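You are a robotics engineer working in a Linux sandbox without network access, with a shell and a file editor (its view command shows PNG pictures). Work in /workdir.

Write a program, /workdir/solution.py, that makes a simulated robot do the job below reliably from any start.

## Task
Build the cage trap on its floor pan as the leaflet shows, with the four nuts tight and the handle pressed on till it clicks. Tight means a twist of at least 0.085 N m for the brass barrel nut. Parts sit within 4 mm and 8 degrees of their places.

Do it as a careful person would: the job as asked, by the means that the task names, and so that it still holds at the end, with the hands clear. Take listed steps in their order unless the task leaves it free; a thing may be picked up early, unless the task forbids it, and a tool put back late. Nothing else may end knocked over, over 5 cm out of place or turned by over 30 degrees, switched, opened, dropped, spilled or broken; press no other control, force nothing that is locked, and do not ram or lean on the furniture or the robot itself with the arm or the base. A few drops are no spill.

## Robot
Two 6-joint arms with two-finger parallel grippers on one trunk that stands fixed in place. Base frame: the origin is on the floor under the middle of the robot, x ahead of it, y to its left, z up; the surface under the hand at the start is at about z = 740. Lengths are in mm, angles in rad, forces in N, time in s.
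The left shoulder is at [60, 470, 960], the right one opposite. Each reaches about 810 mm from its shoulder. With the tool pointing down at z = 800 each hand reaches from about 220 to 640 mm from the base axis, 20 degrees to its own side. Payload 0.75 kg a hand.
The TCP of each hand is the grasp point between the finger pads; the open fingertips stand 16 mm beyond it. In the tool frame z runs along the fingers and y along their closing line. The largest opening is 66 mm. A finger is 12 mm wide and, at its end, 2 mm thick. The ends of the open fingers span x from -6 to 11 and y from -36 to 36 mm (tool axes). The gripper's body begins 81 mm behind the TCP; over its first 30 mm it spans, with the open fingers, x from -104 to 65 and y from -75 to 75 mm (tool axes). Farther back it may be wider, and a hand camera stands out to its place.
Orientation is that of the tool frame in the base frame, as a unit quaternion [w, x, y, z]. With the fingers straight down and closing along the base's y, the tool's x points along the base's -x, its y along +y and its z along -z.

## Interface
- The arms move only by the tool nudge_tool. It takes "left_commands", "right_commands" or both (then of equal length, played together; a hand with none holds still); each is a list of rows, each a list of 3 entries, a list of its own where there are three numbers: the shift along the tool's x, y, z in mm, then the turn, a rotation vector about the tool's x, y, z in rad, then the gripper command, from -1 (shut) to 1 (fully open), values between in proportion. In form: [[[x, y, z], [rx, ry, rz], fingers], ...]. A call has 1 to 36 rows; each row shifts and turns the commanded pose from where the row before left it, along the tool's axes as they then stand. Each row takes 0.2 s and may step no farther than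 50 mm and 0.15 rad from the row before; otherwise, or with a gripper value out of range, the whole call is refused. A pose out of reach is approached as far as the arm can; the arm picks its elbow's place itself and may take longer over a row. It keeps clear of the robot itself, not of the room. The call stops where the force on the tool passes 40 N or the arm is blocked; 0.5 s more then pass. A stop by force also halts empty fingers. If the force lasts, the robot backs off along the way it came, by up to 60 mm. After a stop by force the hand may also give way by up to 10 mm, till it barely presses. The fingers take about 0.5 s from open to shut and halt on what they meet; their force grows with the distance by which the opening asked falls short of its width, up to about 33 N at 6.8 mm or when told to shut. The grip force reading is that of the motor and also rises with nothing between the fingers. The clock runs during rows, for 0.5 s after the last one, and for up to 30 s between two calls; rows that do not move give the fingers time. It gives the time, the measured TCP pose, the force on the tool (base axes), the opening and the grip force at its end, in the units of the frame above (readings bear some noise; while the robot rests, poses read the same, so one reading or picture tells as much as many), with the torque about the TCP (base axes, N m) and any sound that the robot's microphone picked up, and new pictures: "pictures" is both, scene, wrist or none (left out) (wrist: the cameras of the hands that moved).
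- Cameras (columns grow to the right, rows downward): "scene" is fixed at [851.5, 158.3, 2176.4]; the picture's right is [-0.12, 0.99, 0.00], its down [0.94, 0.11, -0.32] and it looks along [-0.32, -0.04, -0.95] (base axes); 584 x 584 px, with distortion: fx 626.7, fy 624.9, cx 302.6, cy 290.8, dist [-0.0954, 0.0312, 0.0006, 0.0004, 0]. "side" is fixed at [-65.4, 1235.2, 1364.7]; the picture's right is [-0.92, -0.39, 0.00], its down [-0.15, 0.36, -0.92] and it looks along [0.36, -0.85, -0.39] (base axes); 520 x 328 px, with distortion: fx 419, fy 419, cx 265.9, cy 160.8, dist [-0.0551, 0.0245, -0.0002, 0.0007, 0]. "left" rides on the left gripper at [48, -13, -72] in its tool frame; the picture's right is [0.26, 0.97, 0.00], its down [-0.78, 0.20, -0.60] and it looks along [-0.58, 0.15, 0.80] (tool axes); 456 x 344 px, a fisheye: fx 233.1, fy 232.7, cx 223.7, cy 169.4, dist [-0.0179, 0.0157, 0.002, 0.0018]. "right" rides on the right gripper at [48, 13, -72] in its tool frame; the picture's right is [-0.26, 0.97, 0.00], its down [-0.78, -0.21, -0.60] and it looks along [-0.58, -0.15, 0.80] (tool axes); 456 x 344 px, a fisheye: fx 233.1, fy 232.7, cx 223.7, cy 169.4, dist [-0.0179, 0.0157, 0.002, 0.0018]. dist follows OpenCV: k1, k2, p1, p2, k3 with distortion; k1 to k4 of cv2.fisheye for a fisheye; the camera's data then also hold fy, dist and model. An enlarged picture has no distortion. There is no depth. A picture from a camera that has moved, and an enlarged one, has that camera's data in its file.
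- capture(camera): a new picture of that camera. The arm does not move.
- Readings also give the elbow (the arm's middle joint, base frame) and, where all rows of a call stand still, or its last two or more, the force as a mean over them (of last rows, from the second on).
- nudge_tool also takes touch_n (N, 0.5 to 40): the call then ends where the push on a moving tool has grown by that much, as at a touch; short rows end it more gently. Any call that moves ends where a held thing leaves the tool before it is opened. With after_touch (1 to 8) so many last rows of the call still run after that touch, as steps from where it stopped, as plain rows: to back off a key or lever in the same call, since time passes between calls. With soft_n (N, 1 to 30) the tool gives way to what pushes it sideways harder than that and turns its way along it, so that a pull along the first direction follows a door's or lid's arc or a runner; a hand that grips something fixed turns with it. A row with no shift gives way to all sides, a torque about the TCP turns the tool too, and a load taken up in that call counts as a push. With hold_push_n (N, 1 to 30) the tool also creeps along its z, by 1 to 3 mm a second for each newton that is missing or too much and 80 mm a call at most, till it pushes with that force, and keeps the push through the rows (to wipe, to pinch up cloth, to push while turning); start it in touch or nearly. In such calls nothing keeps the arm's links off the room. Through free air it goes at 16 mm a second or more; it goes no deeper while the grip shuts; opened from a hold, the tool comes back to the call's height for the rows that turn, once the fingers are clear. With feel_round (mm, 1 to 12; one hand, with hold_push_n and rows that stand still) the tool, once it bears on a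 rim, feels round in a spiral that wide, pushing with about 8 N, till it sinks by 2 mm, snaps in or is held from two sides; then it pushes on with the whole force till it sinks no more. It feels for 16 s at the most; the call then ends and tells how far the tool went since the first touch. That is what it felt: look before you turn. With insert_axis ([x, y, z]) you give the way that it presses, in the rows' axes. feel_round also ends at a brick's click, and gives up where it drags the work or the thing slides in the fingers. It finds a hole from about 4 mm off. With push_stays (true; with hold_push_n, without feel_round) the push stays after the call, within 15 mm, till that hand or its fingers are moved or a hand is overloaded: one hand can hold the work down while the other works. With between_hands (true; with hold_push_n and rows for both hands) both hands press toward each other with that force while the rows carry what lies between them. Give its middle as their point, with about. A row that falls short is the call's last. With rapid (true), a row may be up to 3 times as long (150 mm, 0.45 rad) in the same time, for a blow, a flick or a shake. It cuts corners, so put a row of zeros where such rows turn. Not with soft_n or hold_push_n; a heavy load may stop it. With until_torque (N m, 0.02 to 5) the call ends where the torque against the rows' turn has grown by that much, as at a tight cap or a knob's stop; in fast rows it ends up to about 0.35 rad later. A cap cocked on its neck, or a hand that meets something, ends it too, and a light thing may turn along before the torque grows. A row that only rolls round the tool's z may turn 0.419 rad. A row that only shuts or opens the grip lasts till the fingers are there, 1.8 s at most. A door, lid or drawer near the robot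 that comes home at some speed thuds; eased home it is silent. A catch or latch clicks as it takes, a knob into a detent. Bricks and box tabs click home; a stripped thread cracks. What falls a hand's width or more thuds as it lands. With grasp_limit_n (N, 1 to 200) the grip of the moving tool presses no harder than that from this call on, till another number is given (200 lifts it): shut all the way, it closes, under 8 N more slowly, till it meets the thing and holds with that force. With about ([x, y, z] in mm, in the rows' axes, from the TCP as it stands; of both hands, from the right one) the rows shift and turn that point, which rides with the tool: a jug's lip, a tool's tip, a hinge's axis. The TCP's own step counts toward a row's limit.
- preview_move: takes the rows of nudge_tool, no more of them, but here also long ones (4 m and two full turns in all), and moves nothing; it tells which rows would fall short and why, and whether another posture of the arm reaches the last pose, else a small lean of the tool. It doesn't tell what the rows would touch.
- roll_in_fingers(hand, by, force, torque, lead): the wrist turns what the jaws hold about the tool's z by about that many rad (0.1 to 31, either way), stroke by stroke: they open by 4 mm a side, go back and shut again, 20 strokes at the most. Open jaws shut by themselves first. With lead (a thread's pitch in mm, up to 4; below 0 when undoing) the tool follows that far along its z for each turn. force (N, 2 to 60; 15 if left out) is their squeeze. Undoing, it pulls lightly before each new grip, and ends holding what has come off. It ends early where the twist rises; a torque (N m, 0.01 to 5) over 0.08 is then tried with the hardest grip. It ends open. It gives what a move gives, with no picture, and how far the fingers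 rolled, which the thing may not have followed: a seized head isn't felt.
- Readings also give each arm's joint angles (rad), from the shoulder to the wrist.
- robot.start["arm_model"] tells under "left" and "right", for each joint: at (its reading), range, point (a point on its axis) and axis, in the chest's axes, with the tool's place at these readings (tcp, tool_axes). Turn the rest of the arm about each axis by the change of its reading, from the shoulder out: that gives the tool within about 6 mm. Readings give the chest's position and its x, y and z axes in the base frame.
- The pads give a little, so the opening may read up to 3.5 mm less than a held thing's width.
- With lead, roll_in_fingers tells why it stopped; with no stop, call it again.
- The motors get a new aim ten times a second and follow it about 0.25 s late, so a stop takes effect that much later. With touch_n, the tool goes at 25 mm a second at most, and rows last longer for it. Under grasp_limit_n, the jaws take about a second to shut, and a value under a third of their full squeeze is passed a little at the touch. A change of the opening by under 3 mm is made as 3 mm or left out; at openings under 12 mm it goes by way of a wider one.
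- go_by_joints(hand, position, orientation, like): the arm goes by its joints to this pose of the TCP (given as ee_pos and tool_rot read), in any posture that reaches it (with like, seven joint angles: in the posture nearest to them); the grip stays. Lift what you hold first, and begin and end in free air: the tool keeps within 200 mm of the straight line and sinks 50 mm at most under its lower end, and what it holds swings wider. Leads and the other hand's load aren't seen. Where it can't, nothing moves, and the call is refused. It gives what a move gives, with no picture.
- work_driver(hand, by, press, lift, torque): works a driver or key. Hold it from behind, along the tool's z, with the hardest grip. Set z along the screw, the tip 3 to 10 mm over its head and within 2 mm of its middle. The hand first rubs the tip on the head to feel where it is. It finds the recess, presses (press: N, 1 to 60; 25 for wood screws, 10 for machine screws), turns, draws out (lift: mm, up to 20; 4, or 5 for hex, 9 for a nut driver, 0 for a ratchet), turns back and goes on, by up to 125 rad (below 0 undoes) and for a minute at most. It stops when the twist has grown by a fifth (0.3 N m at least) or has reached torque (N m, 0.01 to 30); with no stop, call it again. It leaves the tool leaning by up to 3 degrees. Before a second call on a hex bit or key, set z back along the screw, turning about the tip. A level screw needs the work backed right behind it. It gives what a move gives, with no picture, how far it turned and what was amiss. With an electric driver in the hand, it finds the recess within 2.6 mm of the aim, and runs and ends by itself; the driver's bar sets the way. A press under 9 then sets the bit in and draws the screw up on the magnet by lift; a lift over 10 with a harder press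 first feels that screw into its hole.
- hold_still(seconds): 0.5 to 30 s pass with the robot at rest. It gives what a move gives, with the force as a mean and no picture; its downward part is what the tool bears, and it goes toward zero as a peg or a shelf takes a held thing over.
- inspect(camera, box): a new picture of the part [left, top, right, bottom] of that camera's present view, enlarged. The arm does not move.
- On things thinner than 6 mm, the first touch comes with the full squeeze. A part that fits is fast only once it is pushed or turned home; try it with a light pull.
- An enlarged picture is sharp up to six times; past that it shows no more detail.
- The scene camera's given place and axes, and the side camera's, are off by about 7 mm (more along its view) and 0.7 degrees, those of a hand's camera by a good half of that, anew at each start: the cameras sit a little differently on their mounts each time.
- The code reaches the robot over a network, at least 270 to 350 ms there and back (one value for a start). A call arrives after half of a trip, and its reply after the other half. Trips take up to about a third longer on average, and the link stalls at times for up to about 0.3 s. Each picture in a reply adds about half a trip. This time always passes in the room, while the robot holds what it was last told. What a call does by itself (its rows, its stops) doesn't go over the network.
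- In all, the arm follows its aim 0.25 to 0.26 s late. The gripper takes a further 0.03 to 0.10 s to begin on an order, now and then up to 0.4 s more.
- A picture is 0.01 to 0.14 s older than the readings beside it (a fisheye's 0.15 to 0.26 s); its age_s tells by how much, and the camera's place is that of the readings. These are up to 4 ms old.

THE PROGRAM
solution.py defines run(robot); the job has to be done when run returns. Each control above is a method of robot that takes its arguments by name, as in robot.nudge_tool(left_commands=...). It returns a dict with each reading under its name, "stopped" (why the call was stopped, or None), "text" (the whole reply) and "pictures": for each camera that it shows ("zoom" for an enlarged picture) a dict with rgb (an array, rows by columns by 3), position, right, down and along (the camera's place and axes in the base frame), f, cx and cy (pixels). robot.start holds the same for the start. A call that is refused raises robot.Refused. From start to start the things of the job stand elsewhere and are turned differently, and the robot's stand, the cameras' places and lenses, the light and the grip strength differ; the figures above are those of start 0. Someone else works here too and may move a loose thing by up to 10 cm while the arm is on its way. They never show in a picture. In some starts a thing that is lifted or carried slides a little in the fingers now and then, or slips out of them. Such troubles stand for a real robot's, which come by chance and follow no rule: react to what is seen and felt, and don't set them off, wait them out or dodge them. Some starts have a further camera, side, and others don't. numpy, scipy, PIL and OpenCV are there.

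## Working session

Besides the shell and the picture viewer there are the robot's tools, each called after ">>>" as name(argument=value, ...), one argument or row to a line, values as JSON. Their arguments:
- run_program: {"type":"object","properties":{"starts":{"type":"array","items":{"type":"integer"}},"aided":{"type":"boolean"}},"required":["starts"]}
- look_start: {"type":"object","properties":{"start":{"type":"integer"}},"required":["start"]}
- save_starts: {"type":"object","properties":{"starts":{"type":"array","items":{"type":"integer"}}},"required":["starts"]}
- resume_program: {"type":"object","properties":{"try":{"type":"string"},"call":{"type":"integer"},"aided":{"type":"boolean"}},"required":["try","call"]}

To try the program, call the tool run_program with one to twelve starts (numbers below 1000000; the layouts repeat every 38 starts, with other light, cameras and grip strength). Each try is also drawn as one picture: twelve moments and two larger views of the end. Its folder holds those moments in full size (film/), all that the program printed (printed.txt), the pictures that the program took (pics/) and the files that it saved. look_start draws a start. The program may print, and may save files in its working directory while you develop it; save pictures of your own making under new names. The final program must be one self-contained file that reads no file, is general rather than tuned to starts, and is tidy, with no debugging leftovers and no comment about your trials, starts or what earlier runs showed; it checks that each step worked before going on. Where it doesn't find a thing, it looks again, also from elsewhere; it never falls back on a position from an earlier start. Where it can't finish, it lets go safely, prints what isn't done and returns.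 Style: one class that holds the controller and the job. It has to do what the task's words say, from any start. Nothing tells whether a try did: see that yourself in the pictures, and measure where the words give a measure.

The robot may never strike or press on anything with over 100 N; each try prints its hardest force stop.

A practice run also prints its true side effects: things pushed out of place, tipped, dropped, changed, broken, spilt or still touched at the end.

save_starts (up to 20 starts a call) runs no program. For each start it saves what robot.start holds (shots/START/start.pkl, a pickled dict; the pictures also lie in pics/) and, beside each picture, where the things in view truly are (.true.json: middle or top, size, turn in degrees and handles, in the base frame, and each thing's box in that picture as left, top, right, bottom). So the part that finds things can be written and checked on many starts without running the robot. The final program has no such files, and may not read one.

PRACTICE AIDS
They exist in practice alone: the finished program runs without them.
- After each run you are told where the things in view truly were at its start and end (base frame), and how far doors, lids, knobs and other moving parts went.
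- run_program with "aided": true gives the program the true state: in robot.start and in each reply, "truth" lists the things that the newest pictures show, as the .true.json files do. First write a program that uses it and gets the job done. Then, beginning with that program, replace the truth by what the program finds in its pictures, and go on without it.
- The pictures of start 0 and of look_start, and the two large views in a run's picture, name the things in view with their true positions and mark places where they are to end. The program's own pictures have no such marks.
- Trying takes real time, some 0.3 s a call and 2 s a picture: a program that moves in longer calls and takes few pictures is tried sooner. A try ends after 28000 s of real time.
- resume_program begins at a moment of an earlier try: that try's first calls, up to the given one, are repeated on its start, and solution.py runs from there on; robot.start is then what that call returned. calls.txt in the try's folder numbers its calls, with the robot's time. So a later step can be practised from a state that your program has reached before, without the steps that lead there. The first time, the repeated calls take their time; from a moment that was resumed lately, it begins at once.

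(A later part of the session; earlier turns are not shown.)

```bash
cd /workdir && wc -l src/*.py dev/*.py tools/*.py
```

```text
   206 src/a_head.py
   269 src/b_kit.py
   267 src/c_motion.py
   201 src/d_vision.py
    50 src/e_calib.py
   123 src/f_find.py
   121 src/g_plan.py
   237 src/h_job.py
   111 dev/e1.py
    14 dev/e2.py
    30 dev/e3.py
    65 dev/harness.py
     7 tools/build.py
    33 tools/calan.py
    32 tools/calan2.py
    29 tools/calfit.py
    75 tools/geo.py
    36 tools/kin.py
    84 tools/meas.py
    82 tools/mock.py
    13 tools/mont.py
    15 tools/off.py
    14 tools/ortho.py
    15 tools/rect.py
    39 tools/t_find.py
    24 tools/t_reg.py
  2192 total
```

```bash
cd /workdir && cat src/a_head.py src/b_kit.py
```

```text
"""Builds the cage trap on its floor pan with two arms.

Lengths are in mm, angles in rad. Poses are 4 x 4 matrices in the kit frame: its origin is on the
board under the middle of the pan, z points up and -y toward the trap's door.

The cameras and arms are first calibrated against the jig (board, racks and pan). Each part is then
found by fitting its edge model to pictures, gripped, measured again in the fingers, lowered into
its place and checked there.
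"""
import functools
import itertools
from types import SimpleNamespace as Record

import cv2
import numpy as np
from numpy.linalg import inv, norm
from scipy.spatial.transform import Rotation

X, Y, Z = range(3)
SIDES = (-1, 1)
CORNERS = tuple(itertools.product(SIDES, SIDES))


# ---------------------------------------------------------------- poses

def shift(offset):
    """The translation by each offset."""
    pose = np.tile(np.eye(4), np.shape(offset)[:-1] + (1, 1))
    pose[..., :3, 3] = offset
    return pose


def rise(height):
    """The translation along z by each height."""
    return shift(np.multiply.outer(height, [0, 0, 1]))


def turn(axis, angle):
    """The rotation about a coordinate axis by each angle."""
    pose = np.tile(np.eye(4), np.shape(angle) + (1, 1))
    a, b = (axis + 1) % 3, (axis + 2) % 3
    pose[..., a, a] = pose[..., b, b] = np.cos(angle)
    pose[..., b, a], pose[..., a, b] = np.sin(angle), -np.sin(angle)
    return pose


def motion(step, pivot=np.zeros(3)):
    """The rigid motion for each step: a shift and a rotation vector about the pivot."""
    pose = shift(step[..., :3] + pivot)
    pose[..., :3, :3] = Rotation.from_rotvec(step[..., 3:].reshape(-1, 3)).as_matrix().reshape(pose[..., :3, :3].shape)
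    return pose @ shift(-pivot)


def between(start, end):
    """The shift and rotation vector that lead from one pose to another."""
    spin = Rotation.from_matrix(end[..., :3, :3] @ np.swapaxes(start[..., :3, :3], -1, -2))
    return np.concatenate([end[..., :3, 3] - start[..., :3, 3], spin.as_rotvec()], -1)


def apply(pose, points):
    """Points of a frame in the coordinates of its parent."""
    origin = pose[..., :3, 3] if np.ndim(points) == 1 else pose[..., None, :3, 3]
    return points @ np.swapaxes(pose[..., :3, :3], -1, -2) + origin


def unit(vectors):
    return vectors / (norm(vectors, axis=-1, keepdims=True) + 1e-12)


def grid(*axes):
    return np.array(list(itertools.product(*axes)), float)


def ranked(costs):
    """The indices of the finite costs, from the lowest up."""
    order = np.argsort(costs, axis=None)[:np.isfinite(costs).sum()]
    return list(zip(*np.unravel_index(order, costs.shape)))


def spread(mm, rad):
    """The covariance of a step with these standard deviations."""
    return np.diag(np.r_[np.ones(3) * mm, np.ones(3) * rad] ** 2)


# ---------------------------------------------------------------- solids

def solid(x, y, z, axis=None, edges="all"):
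    """A box, or the cylinder along an axis that fills it. An extent is (low, high) or a half width.

    edges tells what pictures show of it: "all", "sides" (a cylinder without its rims) or "none".
    """
    low, high = np.array([sorted(span) if np.ndim(span) else (-span, span) for span in (x, y, z)], float).T
    order = [X, Y, Z] if axis is None else [(axis + 1) % 3, (axis + 2) % 3, axis]
    pose = shift((low + high) / 2)
    pose[:3, :3] = np.eye(3)[:, order]
    return Record(pose=pose, half=((high - low) / 2)[order], round=axis is not None, edges=edges)


def placed(pose, solids):
    return [Record(**{**vars(each), "pose": pose @ each.pose}) for each in solids]


def grown(solids, margin):
    return [Record(**{**vars(each), "half": each.half + margin}) for each in solids]


def at(x, y, *solids):
    return placed(shift([x, y, 0]), solids)


def packed(solids):
    """The poses, half sizes and roundness of solids as arrays."""
    return tuple(np.array([getattr(each, key) for each in solids]) for key in ("pose", "half", "round"))


def distance(solids, points, limit=30.0):
    """The signed distance from each point to the nearest solid, up to a limit."""
    result = np.full(len(points), limit)
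    poses, halves, rounds = packed(solids)
    centres, reaches = poses[:, :3, 3], np.einsum("nij,nj->ni", abs(poses[:, :3, :3]), halves) + limit
    for k in np.flatnonzero(((centres + reaches > points.min(0)) & (centres - reaches < points.max(0))).all(1)):
        near = np.flatnonzero(abs(points[:, Z] - centres[k, Z]) < reaches[k, Z])
        local = abs((points[near] - centres[k]) @ poses[k, :3, :3]).T
        if rounds[k]:
            gaps = np.array([np.hypot(local[X], local[Y]), local[Z]]) - halves[k, 1:, None]
        else:
            gaps = local - halves[k, :, None]
        result[near] = np.minimum(result[near], norm(np.maximum(gaps, 0), axis=0) + np.minimum(gaps.max(0), 0))
    return result


def hidden(solids, points, eye):
    """Whether a solid lies between each point and the eye."""
    poses, halves, rounds = packed(solids)
    centres = poses[:, :3, 3] - eye
    ray, k = np.nonzero((centres ** 2).sum(1) - (unit(points - eye) @ centres.T) ** 2 < (halves ** 2).sum(1))
    start = np.einsum("ni,nij->nj", -centres, poses[:, :3, :3])[k]
    way = np.einsum("ni,nij->nj", points[ray] - eye, poses[k, :3, :3]) + 1e-9
    half, is_round = halves[k] - 0.15, rounds[k, None] & [True, True, False]
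    square = (way[:, :2] ** 2).sum(1, keepdims=True)
    closest = -(start * way)[:, :2].sum(1, keepdims=True) / square
    chord = (half[:, :1] ** 2 - ((start + closest * way)[:, :2] ** 2).sum(1, keepdims=True)) / square
    middle = np.where(is_round, closest, -start / way)
    reach = np.where(is_round, np.sign(chord) * np.sqrt(abs(chord)), half / abs(way))
    crossed = np.maximum((middle - reach).max(1), 0) < np.minimum((middle + reach).min(1), 1)
    return np.bincount(ray[crossed], minlength=len(points)) > 0


def circle(radius, z):
    """Points about 0.7 mm apart on a level circle, and its tangents there."""
    angle = np.linspace(0, 2 * np.pi, int(9 * radius), endpoint=False)
    cos, sin = np.cos(angle), np.sin(angle)
    return np.c_[radius * cos, radius * sin, 0 * angle + z], np.c_[-sin, cos, 0 * angle]


def edge_samples(solids, holes):
    """Rows of point, tangent and radius; a radius marks an axis whose contour depends on the view."""
    rows = []
    for x, y, z, radius in holes:
        points, tangents = circle(radius, z)
        rows.append(np.c_[points + [x, y, 0], tangents, np.zeros(len(points))])
    for each in solids:
        creases = []
        if each.round and each.edges != "none":
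            axis = apply(each.pose, grid([0], [0], np.arange(0.5 - each.half[Z], each.half[Z])))
            rows += [np.c_[axis, np.tile([*each.pose[:3, Z], side * each.half[X]], (len(axis), 1))] for side in SIDES]
        if each.round and each.edges == "all":
            creases = [(*circle(each.half[X], side * each.half[Z]), np.eye(3)[Z]) for side in SIDES]
        elif each.edges == "all":
            for axis in (X, Y, Z):
                points = grid(*[np.arange(0.5 - h, h) if k == axis else (-h, h) for k, h in enumerate(each.half)])
                creases.append((points, np.tile(np.eye(3)[axis], (len(points), 1)), np.eye(3)[axis - 1]))
        for points, tangents, across in creases:
            # An edge shows where one or three of the four quarters around it are filled.
            quarters = [points + 0.2 * (a * across + b * np.cross(tangents, across)) for a, b in CORNERS]
            real = sum(distance(solids, apply(each.pose, quarter), 1.0) < 0 for quarter in quarters) % 2 == 1
            rows.append(np.c_[apply(each.pose, points), tangents @ each.pose[:3, :3].T, np.zeros(len(points))][real])
    return np.concatenate(rows)


def skin(solids, spacing):
    """Points that cover the surfaces of solids."""
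    patches = []
    for each in solids:
        points = grid(*[np.linspace(-1, 1, 2 + each.round + int(2 * h / spacing)) for h in each.half])
        points = points[abs(points).max(1) == 1]
        if each.round:
            points[:, :2] = unit(points[:, :2]) * abs(points[:, :2]).max(1, keepdims=True)
        patches.append(apply(each.pose, points * each.half))
    return np.concatenate(patches)


def shape(solids, holes=(), painted=None, squeeze=200, **facts):
    """A body's model. So many of its solids are painted in its colour, and it bears this squeeze (N).

    The facts of a part also hold its mass (kg), its grasps, the orientations in which it rests, and its
    likes: the poses in which it is the same.
    """
    points = skin(solids, 6)
    low, high = points.min(0), points.max(0)
    paint = skin(solids[:painted], 4)
    return Record(solids=solids, edges=edge_samples(solids, holes), skin=points, squeeze=squeeze,
                  paint=0.8 * paint[::1 + len(paint) // 80] + 0.2 * paint.mean(0),
                  corners=grid(*zip(low, high)), middle=(low + high) / 2, **facts)


# ---------------------------------------------------------------- the kit

TABLE = -18.0
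BOARD = ((-199.7, 119.7), (-439.7, 439.7))
BOARD_COLOUR = np.array([118.0, 94.0, 75.0])
RODS = ((52, 110), (52, -110), (-52, 110), (-52, -110))
ROD_TOP = 122.0
NUT_SEAT, THREAD = 111.0, 5.3  # the height of a tight nut, and how far above that the thread takes it
PITCH, NUT_SQUEEZE, SNAP = 2.0, 15, 6.0
PINCH = np.array([3.0, 0.0, 11.0])  # the middle of the pads' contact, in the tool frame
UPRIGHT = np.eye(4)[None]

# The ranges of red over green, green over blue and green, in a picture balanced on the board.
YELLOW = ((0.95, 1.5), (1.6, 99), (45, 999))
RED = ((1.52, 99), (0.3, 99), (8, 999))
BLUE = ((0, 0.95), (0, 0.8), (20, 999))
GREEN = ((0, 0.9), (0.9, 1.7), (20, 999))
GREY = ((0.85, 1.1), (0.85, 1.1), (80, 999))
BLACK = ((0.75, 1.13), (0.8, 1.2), (2, 125))


def ground(points):
    """The height of the board or the table under each point."""
    low, high = np.transpose(BOARD)
    return np.where(((points[..., :2] > low) & (points[..., :2] < high)).all(-1), 0, TABLE)


def is_upright(pose):
    return abs(pose[Z, Z]) > 0.998


def spun(poses, count, span=2 * np.pi):
    """Each pose in so many headings, evenly spread over a span."""
    return (turn(Z, np.arange(count) * span / count)[:, None] @ poses).reshape(-1, 4, 4)


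def rack(x, y, half_length, yaw):
    """A wooden rack with a slot for one panel."""
    rails = [solid(half_length + 9, (2.2 * side, 9 * side), (0, 16)) for side in SIDES]
    ends = [solid(((half_length + 1) * side, (half_length + 9) * side), 2.2, (0, 16)) for side in SIDES]
    return placed(shift([x, y, 0]) @ turn(Z, yaw), rails + ends)


def jig():
    """Everything that stays put: the board, the racks and the pan between its cleats."""
    solids = [solid(*BOARD, (TABLE, 0)), solid(65.7, 124.7, (0, 3)),
              solid(42, (47, 57), (3, 17)), *at(0, 82, solid(22, 22, (3, 8.5), Z)),
              *rack(20, 300, 102, np.pi / 2), *rack(85, 300, 102, np.pi / 2),
              *rack(-105, 385, 44, 0), *rack(-105, 315, 38, 0), *rack(-105, 245, 44, 0)]
    for side in SIDES:
        solids += at(73 * side, 0, solid(5.8, 39.8, (0, 7.9))) + at(0, 132 * side, solid(24.8, 5.8, (0, 7.9)))
        solids += at(52 * side, 0, solid(1.4, 102, (3, 7))) + at(0, 110 * side, solid(44, 1.4, (3, 7)))
        solids += at(24 * side, 20, solid(2, 2, (3, 13.5), Z))
        solids += at(45, -300 + 66 * side, solid(60, 5, (0, 12), edges="none"))
    for x, y in RODS:
        solids += at(x, y, solid(2.5, 2.5, (3, ROD_TOP - 1), Z, "sides"))
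    return shape(solids + at(-145, 122.5, solid(36, 36, (0, 8), edges="none")), [(0, 82, 8.5, 18)])


def grasps(width, points, headings, lean, frame=np.eye(4)):
    """The ways to pinch at each point: closing across a heading, and leaning along it by up to so many degrees."""
    tilts = [tilt for tilt in sorted((*range(-180, 180, 15), 38, 51)) if abs(tilt) <= lean]
    return [Record(width=width, pose=shift(point) @ frame @ turn(Z, np.radians(heading))
                   @ turn(Y, np.radians(180 - tilt)) @ shift(-PINCH))
            for point in points for heading in headings for tilt in tilts]


def mesh_panel(name, half_length, height, colour):
    frame = [solid(half_length, 1.5, (z, z + 3), X, "sides") for z in (0, height - 3)]
    frame += [solid((half_length * side, (half_length - 3) * side), 1.5, (0, height), Z, "sides") for side in SIDES]
    points = grid(np.linspace(16 - half_length, half_length - 16, 5 if half_length > 60 else 3), [0], [height - 15])
    return shape(frame + [solid(half_length - 4, 0.6, (4, height - 4), edges="none")], name=name, colour=colour,
                 mass=4e-6 * half_length * height, likes=spun(UPRIGHT, 2), grasps=grasps(3, points, (0, 180), 90),
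                 rests=spun(turn(X, [0, np.pi / 2]), 24, np.pi))


def post():
    lips = [solid((7, 13), (2.1 * side, 7 * side), (0, 105)) for side in SIDES]
    return shape([solid(7, 7, (0, 105))] + lips + placed(turn(Z, -np.pi / 2), lips), [(0, 0, 0, 3.2), (0, 0, 105, 3.2)],
                 name="corner post", colour=GREY, mass=0.05, likes=UPRIGHT,
                 grasps=grasps(20, grid([0], [-3], (88, 50)), (0, 180), 120)
                 + grasps(20, grid([3], [0], (88, 50)), (90, -90), 120),
                 rests=spun(np.r_[UPRIGHT, turn(Y, np.pi / 2) @ spun(UPRIGHT, 4)], 36))


def roof():
    solids = [solid(46, (104, 120), (0, 3)), solid(46, (-106, -94), (0, 3)), solid(12, (-94, 104), (0, 3)),
              solid(7.8, (0, 40), (3, 20)), *at(0, 20, solid(4, 4, (20, 31.5), Z)),
              *at(0, -52, solid(2, 2, (3, 21.5), Z))]
    for side in SIDES:
        solids += [solid((46 * side, 63 * side), 120, (0, 3)), solid((2.5 * side, 6.3 * side), (-93, -87), (3, 11)),
                   solid((13 * side, 45 * side), (-93, 103), (0.5, 1.5), edges="none")]
    return shape(solids, [(x, y, z, 3.5) for x, y in RODS for z in (0, 3)],
                 name="roof", colour=GREY, mass=0.1, likes=UPRIGHT, rests=spun(UPRIGHT, 120),
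                 grasps=grasps(16, grid([0], (7, 33), [13]), (90, -90), 51) + grasps(40, [(0, 20, 13)], (0, 180), 75))


def treadle():
    return shape([solid(34, 42.5, (0, 2)), solid(16, (39.5, 42.5), (2, 24))],
                 [(24 * side, 27.5, 2, 3.1) for side in SIDES], name="treadle", colour=YELLOW, mass=0.02,
                 likes=UPRIGHT, grasps=grasps(3, [(0, 41, 12.5)], (0, 180), 51), rests=spun(UPRIGHT, 48))


def shutter():
    return shape([solid(44, 1.5, (0, 100)), solid(20, 1.5, (100, 135))], name="shutter", colour=RED, mass=0.03,
                 likes=spun(UPRIGHT, 2), grasps=grasps(3, [(0, 0, 121), (-28, 0, 80), (28, 0, 80)], (0, 180), 90),
                 rests=spun(turn(X, [0, np.pi / 2]), 48))


def cup():
    return shape([solid(17, 17, (0, 26), Z)], [(0, 0, 26, 15.5)], name="bait cup", colour=RED, mass=0.01, squeeze=12,
                 likes=spun(UPRIGHT, 24), grasps=grasps(34, [(0, 0, 18)], range(0, 360, 30), 60),
                 rests=np.r_[UPRIGHT, spun(turn(Y, [0.35, 0.7, 1.1, np.pi / 2]), 16)])


def nut():
    over, headings = turn(Y, np.pi), range(0, 360, 30)
    return shape([solid(6.9, 6.9, (0, 16), Z)], [(0, 0, 0, 3.3), (0, 0, 16, 3.3)],
                 name="nut", colour=YELLOW, mass=0.015, likes=spun(np.array([np.eye(4), rise(16) @ over]), 24),
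                 grasps=grasps(14, [(0, 0, 10)], headings, 51) + grasps(14, [(0, 0, 6)], (0, 180), 51, over),
                 rests=np.r_[UPRIGHT, spun(turn(Y, [np.pi / 2]), 12, np.pi)])


def lever():
    return shape([solid(6.9, 6.9, (0, 15.7), Z), solid(1.2, (-50, -7), (1.6, 4), Y, "sides"),
                  solid(1.2, (-53.2, -50.8), (4, 15), Z)], [(0, 0, 0, 2.6), (0, 0, 15.7, 2.6)],
                 name="lever", colour=BLUE, mass=0.01, likes=UPRIGHT, painted=1,
                 grasps=grasps(14, [(0, 0, 10)], (0, 30, 150, 180, 210, 330), 75)
                 + grasps(14, [(0, 0, 12.5)], (60, 90, 120, 240, 270, 300), 75),
                 rests=spun(np.r_[turn(Y, [0, np.pi / 2, -np.pi / 2]), turn(X, [-0.45])], 36))


def handle():
    """A bar with rounded edges on a round socket."""
    core, radius, bar = np.array([(-4.7, 4.7), (-35.6, 35.6), (18.6, 25.8)]), 4, []
    for axis in (X, Y, Z):
        bar.append(solid(*(core + np.outer(np.eye(3)[axis], SIDES) * (radius + 0.1)), edges="none"))
        spans = [[ends] if k == axis else np.add.outer(ends, [-radius, radius]) for k, ends in enumerate(core)]
        bar += [solid(*extents, axis, "sides") for extents in itertools.product(*spans)]
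    return shape(bar + [solid(8.7, 8.7, (0, 14.6), Z)], name="handle", colour=BLACK, mass=0.02, likes=spun(UPRIGHT, 2),
                 grasps=grasps(18, grid([0], (-28, 0, 28), [22]), (90, -90), 90)
                 + grasps(15, grid([0], (-28, 28), [22.5]), (90, -90), 180, turn(Y, np.pi / 2)),
                 rests=np.r_[spun(UPRIGHT, 18, np.pi), spun(turn(X, [-0.3, 0, 0.3]) @ turn(Y, np.pi / 2), 36)])


def site(x, y, z, entry=0.0, quarters=0):
    """A part's place, turned by so many quarters; going down, the part enters it this far above."""
    return Record(pose=shift([x, y, z]) @ turn(Z, quarters * np.pi / 2), entry=entry, aloft=False)


def leaflet():
    """The steps in their order: a part's shape, the places that the jig has for it, and its seats in the trap."""
    return [
        (treadle(), [site(-145, 122.5, 8, 8)], [site(0, -7.5, 3, 11)]),
        (cup(), [None], [site(0, 82, 3, 5.5)]),
        (mesh_panel("bait guard", 38, 62, GREY), [site(-105, 315, 0, 16)], [site(0, 52, 3, 14)]),
        (post(), [site(-85, -200 - 62 * k, 0) for k in range(4)],
         [site(x, y, 3, ROD_TOP - 3, quarters) for (x, y), quarters in zip(RODS, (-1, 2, 0, 1))]),
        (mesh_panel("long panel", 102, 100, GREEN), [site(x, 300, 0, 16, 1) for x in (20, 85)],
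         [site(x, 0, 7, 101, 1) for x in (52, -52)]),
        (mesh_panel("end panel", 44, 100, GREEN), [site(-105, 385, 0, 16)], [site(0, 110, 7, 101)]),
        (roof(), [site(45, -300, 12)], [site(0, 0, 108, ROD_TOP - 108)]),
        (nut(), [None] * 4, [site(x, y, NUT_SEAT + THREAD, ROD_TOP - NUT_SEAT - THREAD) for x, y in RODS]),
        (handle(), [None], [site(0, 20, 128, 12)]),
        (lever(), [None], [site(0, -52, 111, 18.5)]),
        (shutter(), [site(-105, 245, 0, 16)], [site(0, -110, 7, 104)]),
    ]


# ---------------------------------------------------------------- the robot

LINKS = ((Z, (0, 0, 0)), (Y, (0, 0, 0)), (Y, (59.55, 0, 300)), (Z, (0, 0, 300)), (Y, (0, 0, 0)), (Z, (0, 0, 199.7)))
JOINT_LOW = np.array([-2.2, -1.6, 0.44, -2.6, 0.25, -2.98])
JOINT_HIGH = np.array([2.2, 1.2, 2.75, 2.6, 2.13, 2.98])
MASSES = ((1, 0.9, (42, 0, 210)), (2, 0.35, (0, 0, 120)), (3, 0.45, (0, 0, -45)), (5, 0.9, (-8, 0, -115)))  # link, kg
SAG = np.array([0, 2.3, 1.9, 10, 7, 10]) * 1e-3  # rad that a joint yields for each N m
STICTION = np.array([2.5, 5.5, 5.2, 1.8, 2.4, 2]) * 1e-3  # rad by which a moving joint trails its command
STICTION_GAIN = np.array([0, 1.1, 0, 0, 0, 0]) * 1e-3  # and what each N m adds to that
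LEAST_STEP = np.array([3, 3, 5, 7, 7, 20]) * 1e-4  # rad; a joint that is to move less is not pushed fully
WIDE = 66.0
BACK, HOVER = 45.0, 15.0  # how far a hand stands off before a grip, and a part above its entry
LEAN = 0.22  # the most that a hand may lean away from a grasp so as to reach it
EASES = ((0.15, 14, 0), (0.03, 8, 0), (0, 8, 0.08), (0, 6, LEAN))  # joint leeway, jaws' play and lean, from roomy to tight
SURE_MATCH, FOUND_MATCH = 0.33, 0.42  # the share of its edges that shows a part where it is expected, and anywhere
JITTER = spread(0.12, 0.0006)  # what the readings leave open of a camera's pose


def chain(joints):
    """The frame after each joint, from the shoulder; the last one is the tool's."""
    frames = [np.eye(4)]
    for k, (axis, offset) in enumerate(LINKS):
        frames.append(frames[-1] @ shift(offset) @ turn(axis, joints[..., k]))
    return np.stack(frames[1:], -3)


def hinges(frames):
    """A point on each joint's axis, and that axis."""
    return frames[..., :3, 3], np.stack([frames[..., k, :3, axis] for k, (axis, _) in enumerate(LINKS)], -2)


def unchain(tools):
    """The joint angles for tool poses in the shoulder's frame; out of reach the arm is stretched."""
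    (ahead, _, up), forearm, hand = LINKS[2][1], LINKS[3][1][Z], LINKS[5][1][Z]
    upper, bend = np.hypot(ahead, up), np.arctan2(ahead, up)
    x, y, z = np.moveaxis(apply(tools, np.array([0, 0, -hand])), -1, 0)
    elbow = np.arccos(np.clip((x * x + y * y + z * z - upper ** 2 - forearm ** 2) / (2 * upper * forearm), -1, 1))
    waist = np.arctan2(y, x)
    lean = np.arctan2(np.hypot(x, y), z) - np.arctan2(forearm * np.sin(elbow), upper + forearm * np.cos(elbow))
    wrist = turn(Y, -lean - elbow) @ turn(Z, -waist) @ tools
    return np.stack([waist, lean - bend, elbow + bend, np.arctan2(wrist[..., 1, 2], wrist[..., 0, 2]),
                     np.arccos(np.clip(wrist[..., 2, 2], -1, 1)), np.arctan2(wrist[..., 2, 1], -wrist[..., 2, 0])], -1)


def leaned(tools, elbow, most):
    """Tool poses in the shoulder's frame, turned about the pinch till an elbow bent this far reaches them."""
    reach = norm(chain(np.array([0, 0, elbow, 0, 0, 0]))[3, :3, 3])
    pinch = apply(tools, PINCH)
    hand = apply(tools, -np.array(LINKS[5][1])) - pinch
    far, length = norm(pinch, axis=-1), norm(hand, axis=-1)
    cosines = -(hand * pinch).sum(-1) / (far * length), (far ** 2 + length ** 2 - reach ** 2) / (2 * far * length)
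    excess = np.clip(np.subtract(*np.arccos(np.clip(cosines, -1, 1))), 0, most)
    return motion(np.concatenate([0 * pinch, unit(np.cross(pinch, hand)) * excess[..., None]], -1), pinch) @ tools


def gravity_torque(joints, load):
    """The torque (N m) that the arm's weight and a load (kg) put on each joint."""
    frames = chain(joints)
    pivots, axes = hinges(frames)
    torque = np.zeros(joints.shape)
    for link, mass, centre in MASSES + ((5, load, PINCH),):
        levers = apply(frames[..., link, :, :], np.array(centre))[..., None, :] - pivots
        torque[..., :link + 1] += (np.cross(levers, [0, 0, -9.81e-3 * mass]) * axes).sum(-1)[..., :link + 1]
    return torque


def finger_section(z):
    """A finger's span in x, and in y from its tip's inner face, at this z of the tool."""
    stations = ((-80, -24, 22, 8, 30), (-55, -28, 28, 8, 30), (-35, -21, 20, 5.5, 26), (16, -2.5, 8.5, 0, 2))
    heights, *spans = np.transpose(stations)
    return np.reshape([np.interp(z, heights, span) for span in spans], (2, 2))


def finger_solids(opening):
    """Boxes that enclose both fingers."""
    solids = []
    for back, front in itertools.pairwise((-80, -55, -38, -22, -10, 0, 9, 16.5)):
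        both = np.c_[finger_section(back), finger_section(front)]
        x, y = np.c_[both.min(1), both.max(1)]
        solids += [solid(x, side * (y + opening / 2), (back, front)) for side in SIDES]
    return solids


def finger_skin():
    """Points on the shut finger at +y, closer together toward its tip."""
    slices = [(z, solid(*finger_section(z), (z, z))) for z in (16, 12, 7, 1, -6, -14, -23, -33, -44, -56, -70)]
    return np.concatenate([np.unique(skin([section], 4 + (16 - z) / 7), axis=0) for z, section in slices])


PALM = [solid((-23, 21), 76, (-110, -79)), solid((-39, 28), 30, (-138, -88)), solid((-70, -39), 16, (-140, -112)),
        solid((-114, -65), 27, (-147, -99))]
LENS = [solid((20, 64), 28, (-94, -66))]
LIMBS = ((1, solid((-30, 85), 45, (0, 330))), (2, solid(25, 40, (0, 180))), (3, solid(24, 48, (-120, 22))),
         (4, solid((-25, 42), 36, (0, 62))))
STAND = [solid((-400, 175), 610, (760, 836)), solid((-260, -140), 60, (836, 1800), Z)]  # in the robot's base frame
STAND += [solid((-30, 150), (380 * side, 560 * side), (836, 985), Z) for side in SIDES]
ROOM = [solid((-245, 700), 900, (TABLE - 40, TABLE)), solid((160, 500), 380, (TABLE, 60)),
        solid((180, 500), 380, (60, 150)), solid((205, 500), 380, (150, 320)), solid((20, 320), (-760, -470), (TABLE, 35))]
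```

```bash
cd /workdir && cat src/c_motion.py
```

```text
class TrapBuilder:
    """The controller and the job. A step that fails raises RuntimeError and is then tried again."""

    def __init__(self, robot):
        self.robot = robot
        self.random = np.random.default_rng(0)
        self.jig = Record(shape=jig(), pose=np.eye(4))
        self.steps = leaflet()
        self.parts = [Record(shape=form, pose=home and home.pose, entry=home.entry if home else 0, aloft=False,
                             home=home, seat=None, done=False) for form, homes, _ in self.steps for home in homes]
        self.scenery = []
        self.whim = 0.0  # how much chance has a say in the choice of a grasp
        self.finger, self.palm = finger_skin(), skin(PALM + LENS, 18)
        self.limbs = [(link, skin([limb], 30)) for link, limb in LIMBS[1:]]
        self.cameras = {name: self.new_camera(name) for name in robot.start["pictures"]}
        self.arms = [self.cameras["left"], self.cameras["right"]]
        self.fixed = [camera for camera in self.cameras.values() if not camera.moves]
        self.note(robot.start)

    def new_camera(self, name):
        """A camera as the robot reports it. An arm and the camera on its hand share one record."""
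        start = self.robot.start
        picture = start["pictures"][name]
        camera = Record(name=name, moves=name in ("left", "right"), lens=picture, joints=None, sightings=[],
                        nominal_base=self.picture_pose(picture), nominal_mount=np.eye(4), error=np.zeros(18),
                        doubt=np.r_[[15] * 3, [0.02] * 3, [1e-6] * 12], balance=np.ones(3))
        if camera.moves:
            camera.side = 1 if name == "left" else -1
            tool = self.shoulder(camera) @ chain(self.joint_reading(camera, start))[-1]
            camera.nominal_mount, camera.nominal_base = inv(tool) @ camera.nominal_base, self.shoulder(camera)
            camera.doubt = np.r_[[10] * 3, [0.007] * 3, 0.015, 0.012, 0.015, 0.05, 0.04, 0.05, [4] * 3, [0.006] * 3]
            camera.command, camera.bias, camera.jaws = None, np.zeros(6), WIDE
            camera.held, camera.grip, camera.width = None, None, None
        camera.base, camera.mount, camera.zero = camera.nominal_base, camera.nominal_mount, np.zeros(6)
        camera.covariance = np.diag(camera.doubt ** 2)
        return camera

    # ------------------------------------------------------------ readings

    @staticmethod
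    def picture_pose(picture):
        pose = shift(picture["position"])
        pose[:3, :3] = Rotation.from_matrix([picture[key] for key in ("right", "down", "along")]).as_matrix().T
        return pose

    def joint_reading(self, arm, reply):
        """An arm's joint angles, fused with its tool's pose since both are rounded."""
        tool = shift(reply[arm.name + "_ee_pos"])
        tool[:3, :3] = Rotation.from_quat(np.roll(reply[arm.name + "_tool_rot"], -1)).as_matrix()
        joints = np.delete(reply[arm.name + "_joint angles"], 2) * [-arm.side, 1, 1, -arm.side, 1, -arm.side]
        frames = self.shoulder(arm) @ chain(joints)
        pivots, axes = hinges(frames)
        slopes = np.c_[np.cross(axes, pivots[-1] - pivots) / 100, axes]
        miss = between(frames[-1], tool) / [100, 100, 100, 1, 1, 1]
        return joints + np.linalg.solve(slopes @ slopes.T + np.eye(6), slopes @ miss)

    def note(self, reply):
        self.reply = reply
        for arm in self.arms:
            arm.joints, arm.opening = self.joint_reading(arm, reply), reply[arm.name + "_opening"]
            if arm.held:
                arm.held.pose = self.tool(arm) @ arm.grip

    @staticmethod
    def shoulder(arm):
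        """The shoulder in the robot's base frame."""
        return shift([60, 470 * arm.side, 960])

    def other(self, arm):
        return self.arms[arm is self.arms[0]]

    @staticmethod
    def frames(arm, joints=None):
        return arm.base @ chain((arm.joints if joints is None else joints) + arm.zero)

    def tool(self, arm, joints=None):
        return self.frames(arm, joints)[..., -1, :, :]

    @staticmethod
    def solve(arm, tools, lean=LEAN):
        """The joint readings that put the tool at these poses, leaning it if they are too far."""
        tools = inv(arm.base) @ tools
        return unchain(leaned(tools, JOINT_LOW[2] + 0.02 + arm.zero[2], lean) if lean else tools) - arm.zero

    @staticmethod
    def leeway(joints):
        """How far each posture is from the joints' limits and from the hand meeting its own forearm."""
        fold = 2.2 - 0.47 * np.clip(1.5 * np.cos(joints[..., 5] - np.pi) - 0.2, 0, 1) - joints[..., 4]
        return np.minimum(np.minimum(joints - JOINT_LOW, JOINT_HIGH - joints).min(-1), fold)

    # ------------------------------------------------------------ collisions

    def arm_solids(self, arm, joints=None, opening=None, lens=True):
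        frames = self.frames(arm, joints)
        hand = PALM + LENS * lens + finger_solids(arm.opening if opening is None else opening)
        return placed(frames[-1], hand) + [placed(frames[link], [limb])[0] for link, limb in LIMBS]

    def kit_solids(self, *without):
        bodies = [body for body in [self.jig] + self.parts
                  if body.pose is not None and not any(body is each for each in without)]
        return [each for body in bodies for each in placed(body.pose, body.shape.solids)]

    def obstacles(self, arm, *without):
        return self.kit_solids(arm.held, *without) + self.scenery + self.arm_solids(self.other(arm))

    def hand_points(self, opening):
        """Points on the hand, and the gap that each has to keep: least at the fingertips."""
        points = np.concatenate([(self.finger + [0, opening / 2, 0]) * [1, side, 1] for side in SIDES] + [self.palm])
        return points, 0.8 + 0.07 * (16 - points[:, Z])

    def clearance(self, arm, postures, solids, opening, load=None, limit=12.0):
        """The room that the arm, and a load given as points in the tool frame, has in each posture."""
        frames = self.frames(arm, np.atleast_2d(postures))
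        groups = [(5, *self.hand_points(opening))] + [(link, points, 15) for link, points in self.limbs]
        groups += [] if load is None else [(5, load, 1)]
        points = np.concatenate([apply(frames[:, link], local) for link, local, _ in groups], 1)
        gaps = np.concatenate([np.broadcast_to(gap, len(local)) for _, local, gap in groups])
        return (distance(solids, points.reshape(-1, 3), limit + 15).reshape(len(frames), -1) - gaps).min(1)

    def sweep(self, arm, start, end, step):
        """Postures on the straight way in joint space, about a step (mm at the hand) apart."""
        count = int(2 + abs(end - start) @ [600, 500, 400, 150, 250, 120] / step)
        return np.linspace(start, end, count)

    def route(self, arm, goal, margin=14.0):
        """Postures that lead round all obstacles to the goal, or None."""
        solids, opening = self.obstacles(arm), max(arm.opening, arm.jaws)
        load = apply(arm.grip, arm.held.shape.skin) if arm.held else None
        ends = np.array([arm.joints, goal])
        end_tools = self.tool(arm, ends)
        end_room = self.clearance(arm, ends, solids, opening, load, margin) - 1

        def is_free(start, end):
            for step in (90, 16):
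                postures = self.sweep(arm, start, end, step)
                away = norm(self.tool(arm, postures)[:, None, :3, 3] - end_tools[:, :3, 3], axis=2)
                needed = np.minimum((end_room + 0.12 * away).min(1), margin)
                if (self.leeway(postures).min() < min(self.leeway(ends).min(), 0) - 0.02
                        or (self.clearance(arm, postures, solids, opening, load, margin + 1) < needed).any()):
                    return False
            return True

        if is_free(*ends):
            return [goal]
        branches = [[ends[0]], [ends[1]]]
        for attempt in range(60):
            side, scale = attempt % 2, attempt // 2
            offset = self.random.normal(0, 5 * scale, 3) + [-12 * (scale % 5), 0, 45 + 40 * (scale % 5)]
            via = self.solve(arm, shift(offset) @ end_tools[side]) + self.random.normal(0, 0.01 * scale, 6)
            via = np.clip(via, JOINT_LOW + 0.05, JOINT_HIGH - [0.05, 0.05, 0.05, 0.05, 0.4 * (scale % 2), 0.05])
            if is_free(ends[side], via):
                branches[side].append(via)
                for partner in branches[1 - side]:
                    if is_free(via, partner):
                        return ([partner, via] if side else [via, partner]) + [goal]
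        return None

    # ------------------------------------------------------------ motion

    def synchronise(self, arm, joints):
        """Gives the arm an absolute command, from which rows can be reckoned."""
        pose = self.shoulder(arm) @ chain(joints)[-1]
        orientation = np.roll(Rotation.from_matrix(pose[:3, :3]).as_quat(), 1)
        self.note(self.robot.go_by_joints(hand=arm.name, position=pose[:3, 3].tolist(), orientation=orientation.tolist(),
                                          like=list(self.reply[arm.name + "_joint angles"])))
        arm.command = joints

    @staticmethod
    def burden(arm, postures):
        return gravity_torque(postures, arm.held.shape.mass if arm.held else 0)

    def send(self, arm, commands, jaws=None, **options):
        """Plays one row for each joint command, with the jaws' opening for each row or for all."""
        tools = chain(np.vstack([arm.command, commands]))[:, -1]
        steps = between(np.eye(4), inv(tools[:-1]) @ tools[1:]).round(7)
        jaws = np.broadcast_to(arm.jaws if jaws is None else jaws, len(steps))
        rows = [[step[:3].tolist(), step[3:].tolist(), float(2 * gap / WIDE - 1)] for step, gap in zip(steps, jaws)]
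        if (norm(steps.reshape(-1, 2, 3), axis=2) > [49, 0.148]).any():
            options["rapid"] = True
        for first in range(0, len(rows), 36):
            self.note(self.robot.nudge_tool(**{arm.name + "_commands": rows[first:first + 36]}, **options))
            last = min(first + 36, len(rows)) - 1
            arm.command, arm.jaws = commands[last], jaws[last]
            if self.reply["stopped"]:
                reason = self.reply["stopped"]
                self.synchronise(arm, arm.joints - SAG * self.burden(arm, arm.joints))
                raise RuntimeError(f"the {arm.name} arm was stopped: {reason}")

    def follow(self, arm, postures, jaws=None, touching=False, pause=0):
        """Moves through the postures, one a row, making up for sag, friction and the last free move's miss."""
        torque = self.burden(arm, postures)
        heading = np.clip(np.diff(postures, axis=0, prepend=[arm.joints]) / LEAST_STEP, -1, 1)
        biases = arm.bias * 0.85 ** np.arange(len(postures))[:, None]
        commands = postures - SAG * torque + heading * (STICTION + STICTION_GAIN * abs(torque)) - biases
        self.send(arm, np.pad(commands, ((0, pause), (0, 0)), "edge"), jaws)
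        arm.bias = biases[-1] + (not touching) * abs(heading[-1]) * np.clip(arm.joints - postures[-1], -0.008, 0.008)

    def paced(self, arm, postures, mm, rad):
        """A dense path resampled to rows of at most this shift and turn, easing in and out."""
        tools = self.tool(arm, postures)
        steps = between(tools[:-1], tools[1:])
        rows = np.max([norm(steps[:, :3], axis=1) / mm, norm(steps[:, 3:], axis=1) / rad,
                       abs(np.diff(postures, axis=0)).max(1) / (2 * rad)], 0)
        clock = np.r_[0, np.cumsum(rows + 1e-6)]
        count = np.arange(np.ceil(clock[-1] + 1.2) if clock[-1] > 0.3 else 1)
        ticks = np.cumsum(np.minimum(np.minimum(0.6 + count, 0.4 + 0.4 * count[::-1]), 1))
        return np.stack([np.interp(ticks / ticks[-1] * clock[-1], clock, column) for column in postures.T], 1)

    def travel(self, arm, goal, jaws=None, margin=14.0):
        """Moves through free air to a posture and comes to rest; the other arm makes way if need be."""
        stops = self.route(arm, goal, margin)
        if stops is None and not self.other(arm).held and (way := self.route(self.other(arm), self.lookout(self.other(arm)))):
            self.traverse(self.other(arm), way)
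            stops = self.route(arm, goal, margin)
        if stops is None:
            raise RuntimeError(f"the {arm.name} arm has no free way")
        self.traverse(arm, stops, jaws)

    def traverse(self, arm, stops, jaws=None):
        way = np.concatenate([self.sweep(arm, a, b, 10) for a, b in itertools.pairwise([arm.joints] + stops)])
        rows = self.paced(arm, way, *((32, 0.16) if arm.held else (45, 0.25)))
        self.follow(arm, rows, jaws, pause=1)

    def lookout(self, arm):
        """The posture beside the board from which an idle arm's camera overlooks it."""
        return self.solve(arm, shift([-160, 530 * arm.side, 260]) @ turn(Z, -1.5 * arm.side) @ turn(Y, np.pi))

    def park(self, arm):
        if abs(arm.joints - self.lookout(arm)).max() > 0.1:
            self.travel(arm, self.lookout(arm), None if arm.held else WIDE)

    def line(self, arm, goal):
        """The postures on the tool's straight way to a pose."""
        start = self.tool(arm)
        postures = self.solve(arm, motion(np.linspace(0, 1, 20)[:, None] * between(start, goal), start[:3, 3]) @ start)
        if self.leeway(postures).min() < -0.07 or abs(np.diff(postures, axis=0)).max() > 0.5:
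            raise RuntimeError(f"the {arm.name} arm does not reach")
        return postures

    def glide(self, arm, goal, pace=15.0, **options):
        """Moves the tool straight to a pose, by this many mm a row."""
        self.follow(arm, self.paced(arm, self.line(arm, goal), pace, 0.1), **options)

    def settle(self, arm, goal, tolerance, points=PINCH[None]):
        """Corrects the tool's pose a few times, till these of its points are within a tolerance (x, y, z)."""
        for _ in range(4):
            if norm((apply(self.tool(arm), points) - apply(goal, points)) / tolerance, axis=1).max() < 1:
                break
            self.follow(arm, self.solve(arm, goal)[None])

    def shut(self, arm, width, squeeze):
        """Shuts the fingers and checks that they have met something of this width."""
        self.send(arm, arm.command[None], 0, grasp_limit_n=squeeze)
        if not max(width - 5, 0.9) < arm.opening < width + 3:
            met = arm.opening
            self.loosen(arm, max(width, met) + 10)
            self.back_off(arm)
            raise RuntimeError(f"the {arm.name} hand shut to {met} mm instead of {width} mm")

    def loosen(self, arm, opening):
        """Stops pushing, then opens the fingers."""
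        relaxed = arm.joints - SAG * self.burden(arm, arm.joints)
        arm.held = None
        self.send(arm, np.array([relaxed, relaxed]), [arm.jaws, opening])

    def back_off(self, arm):
        self.glide(arm, self.tool(arm) @ rise(-BACK), pause=1)
```

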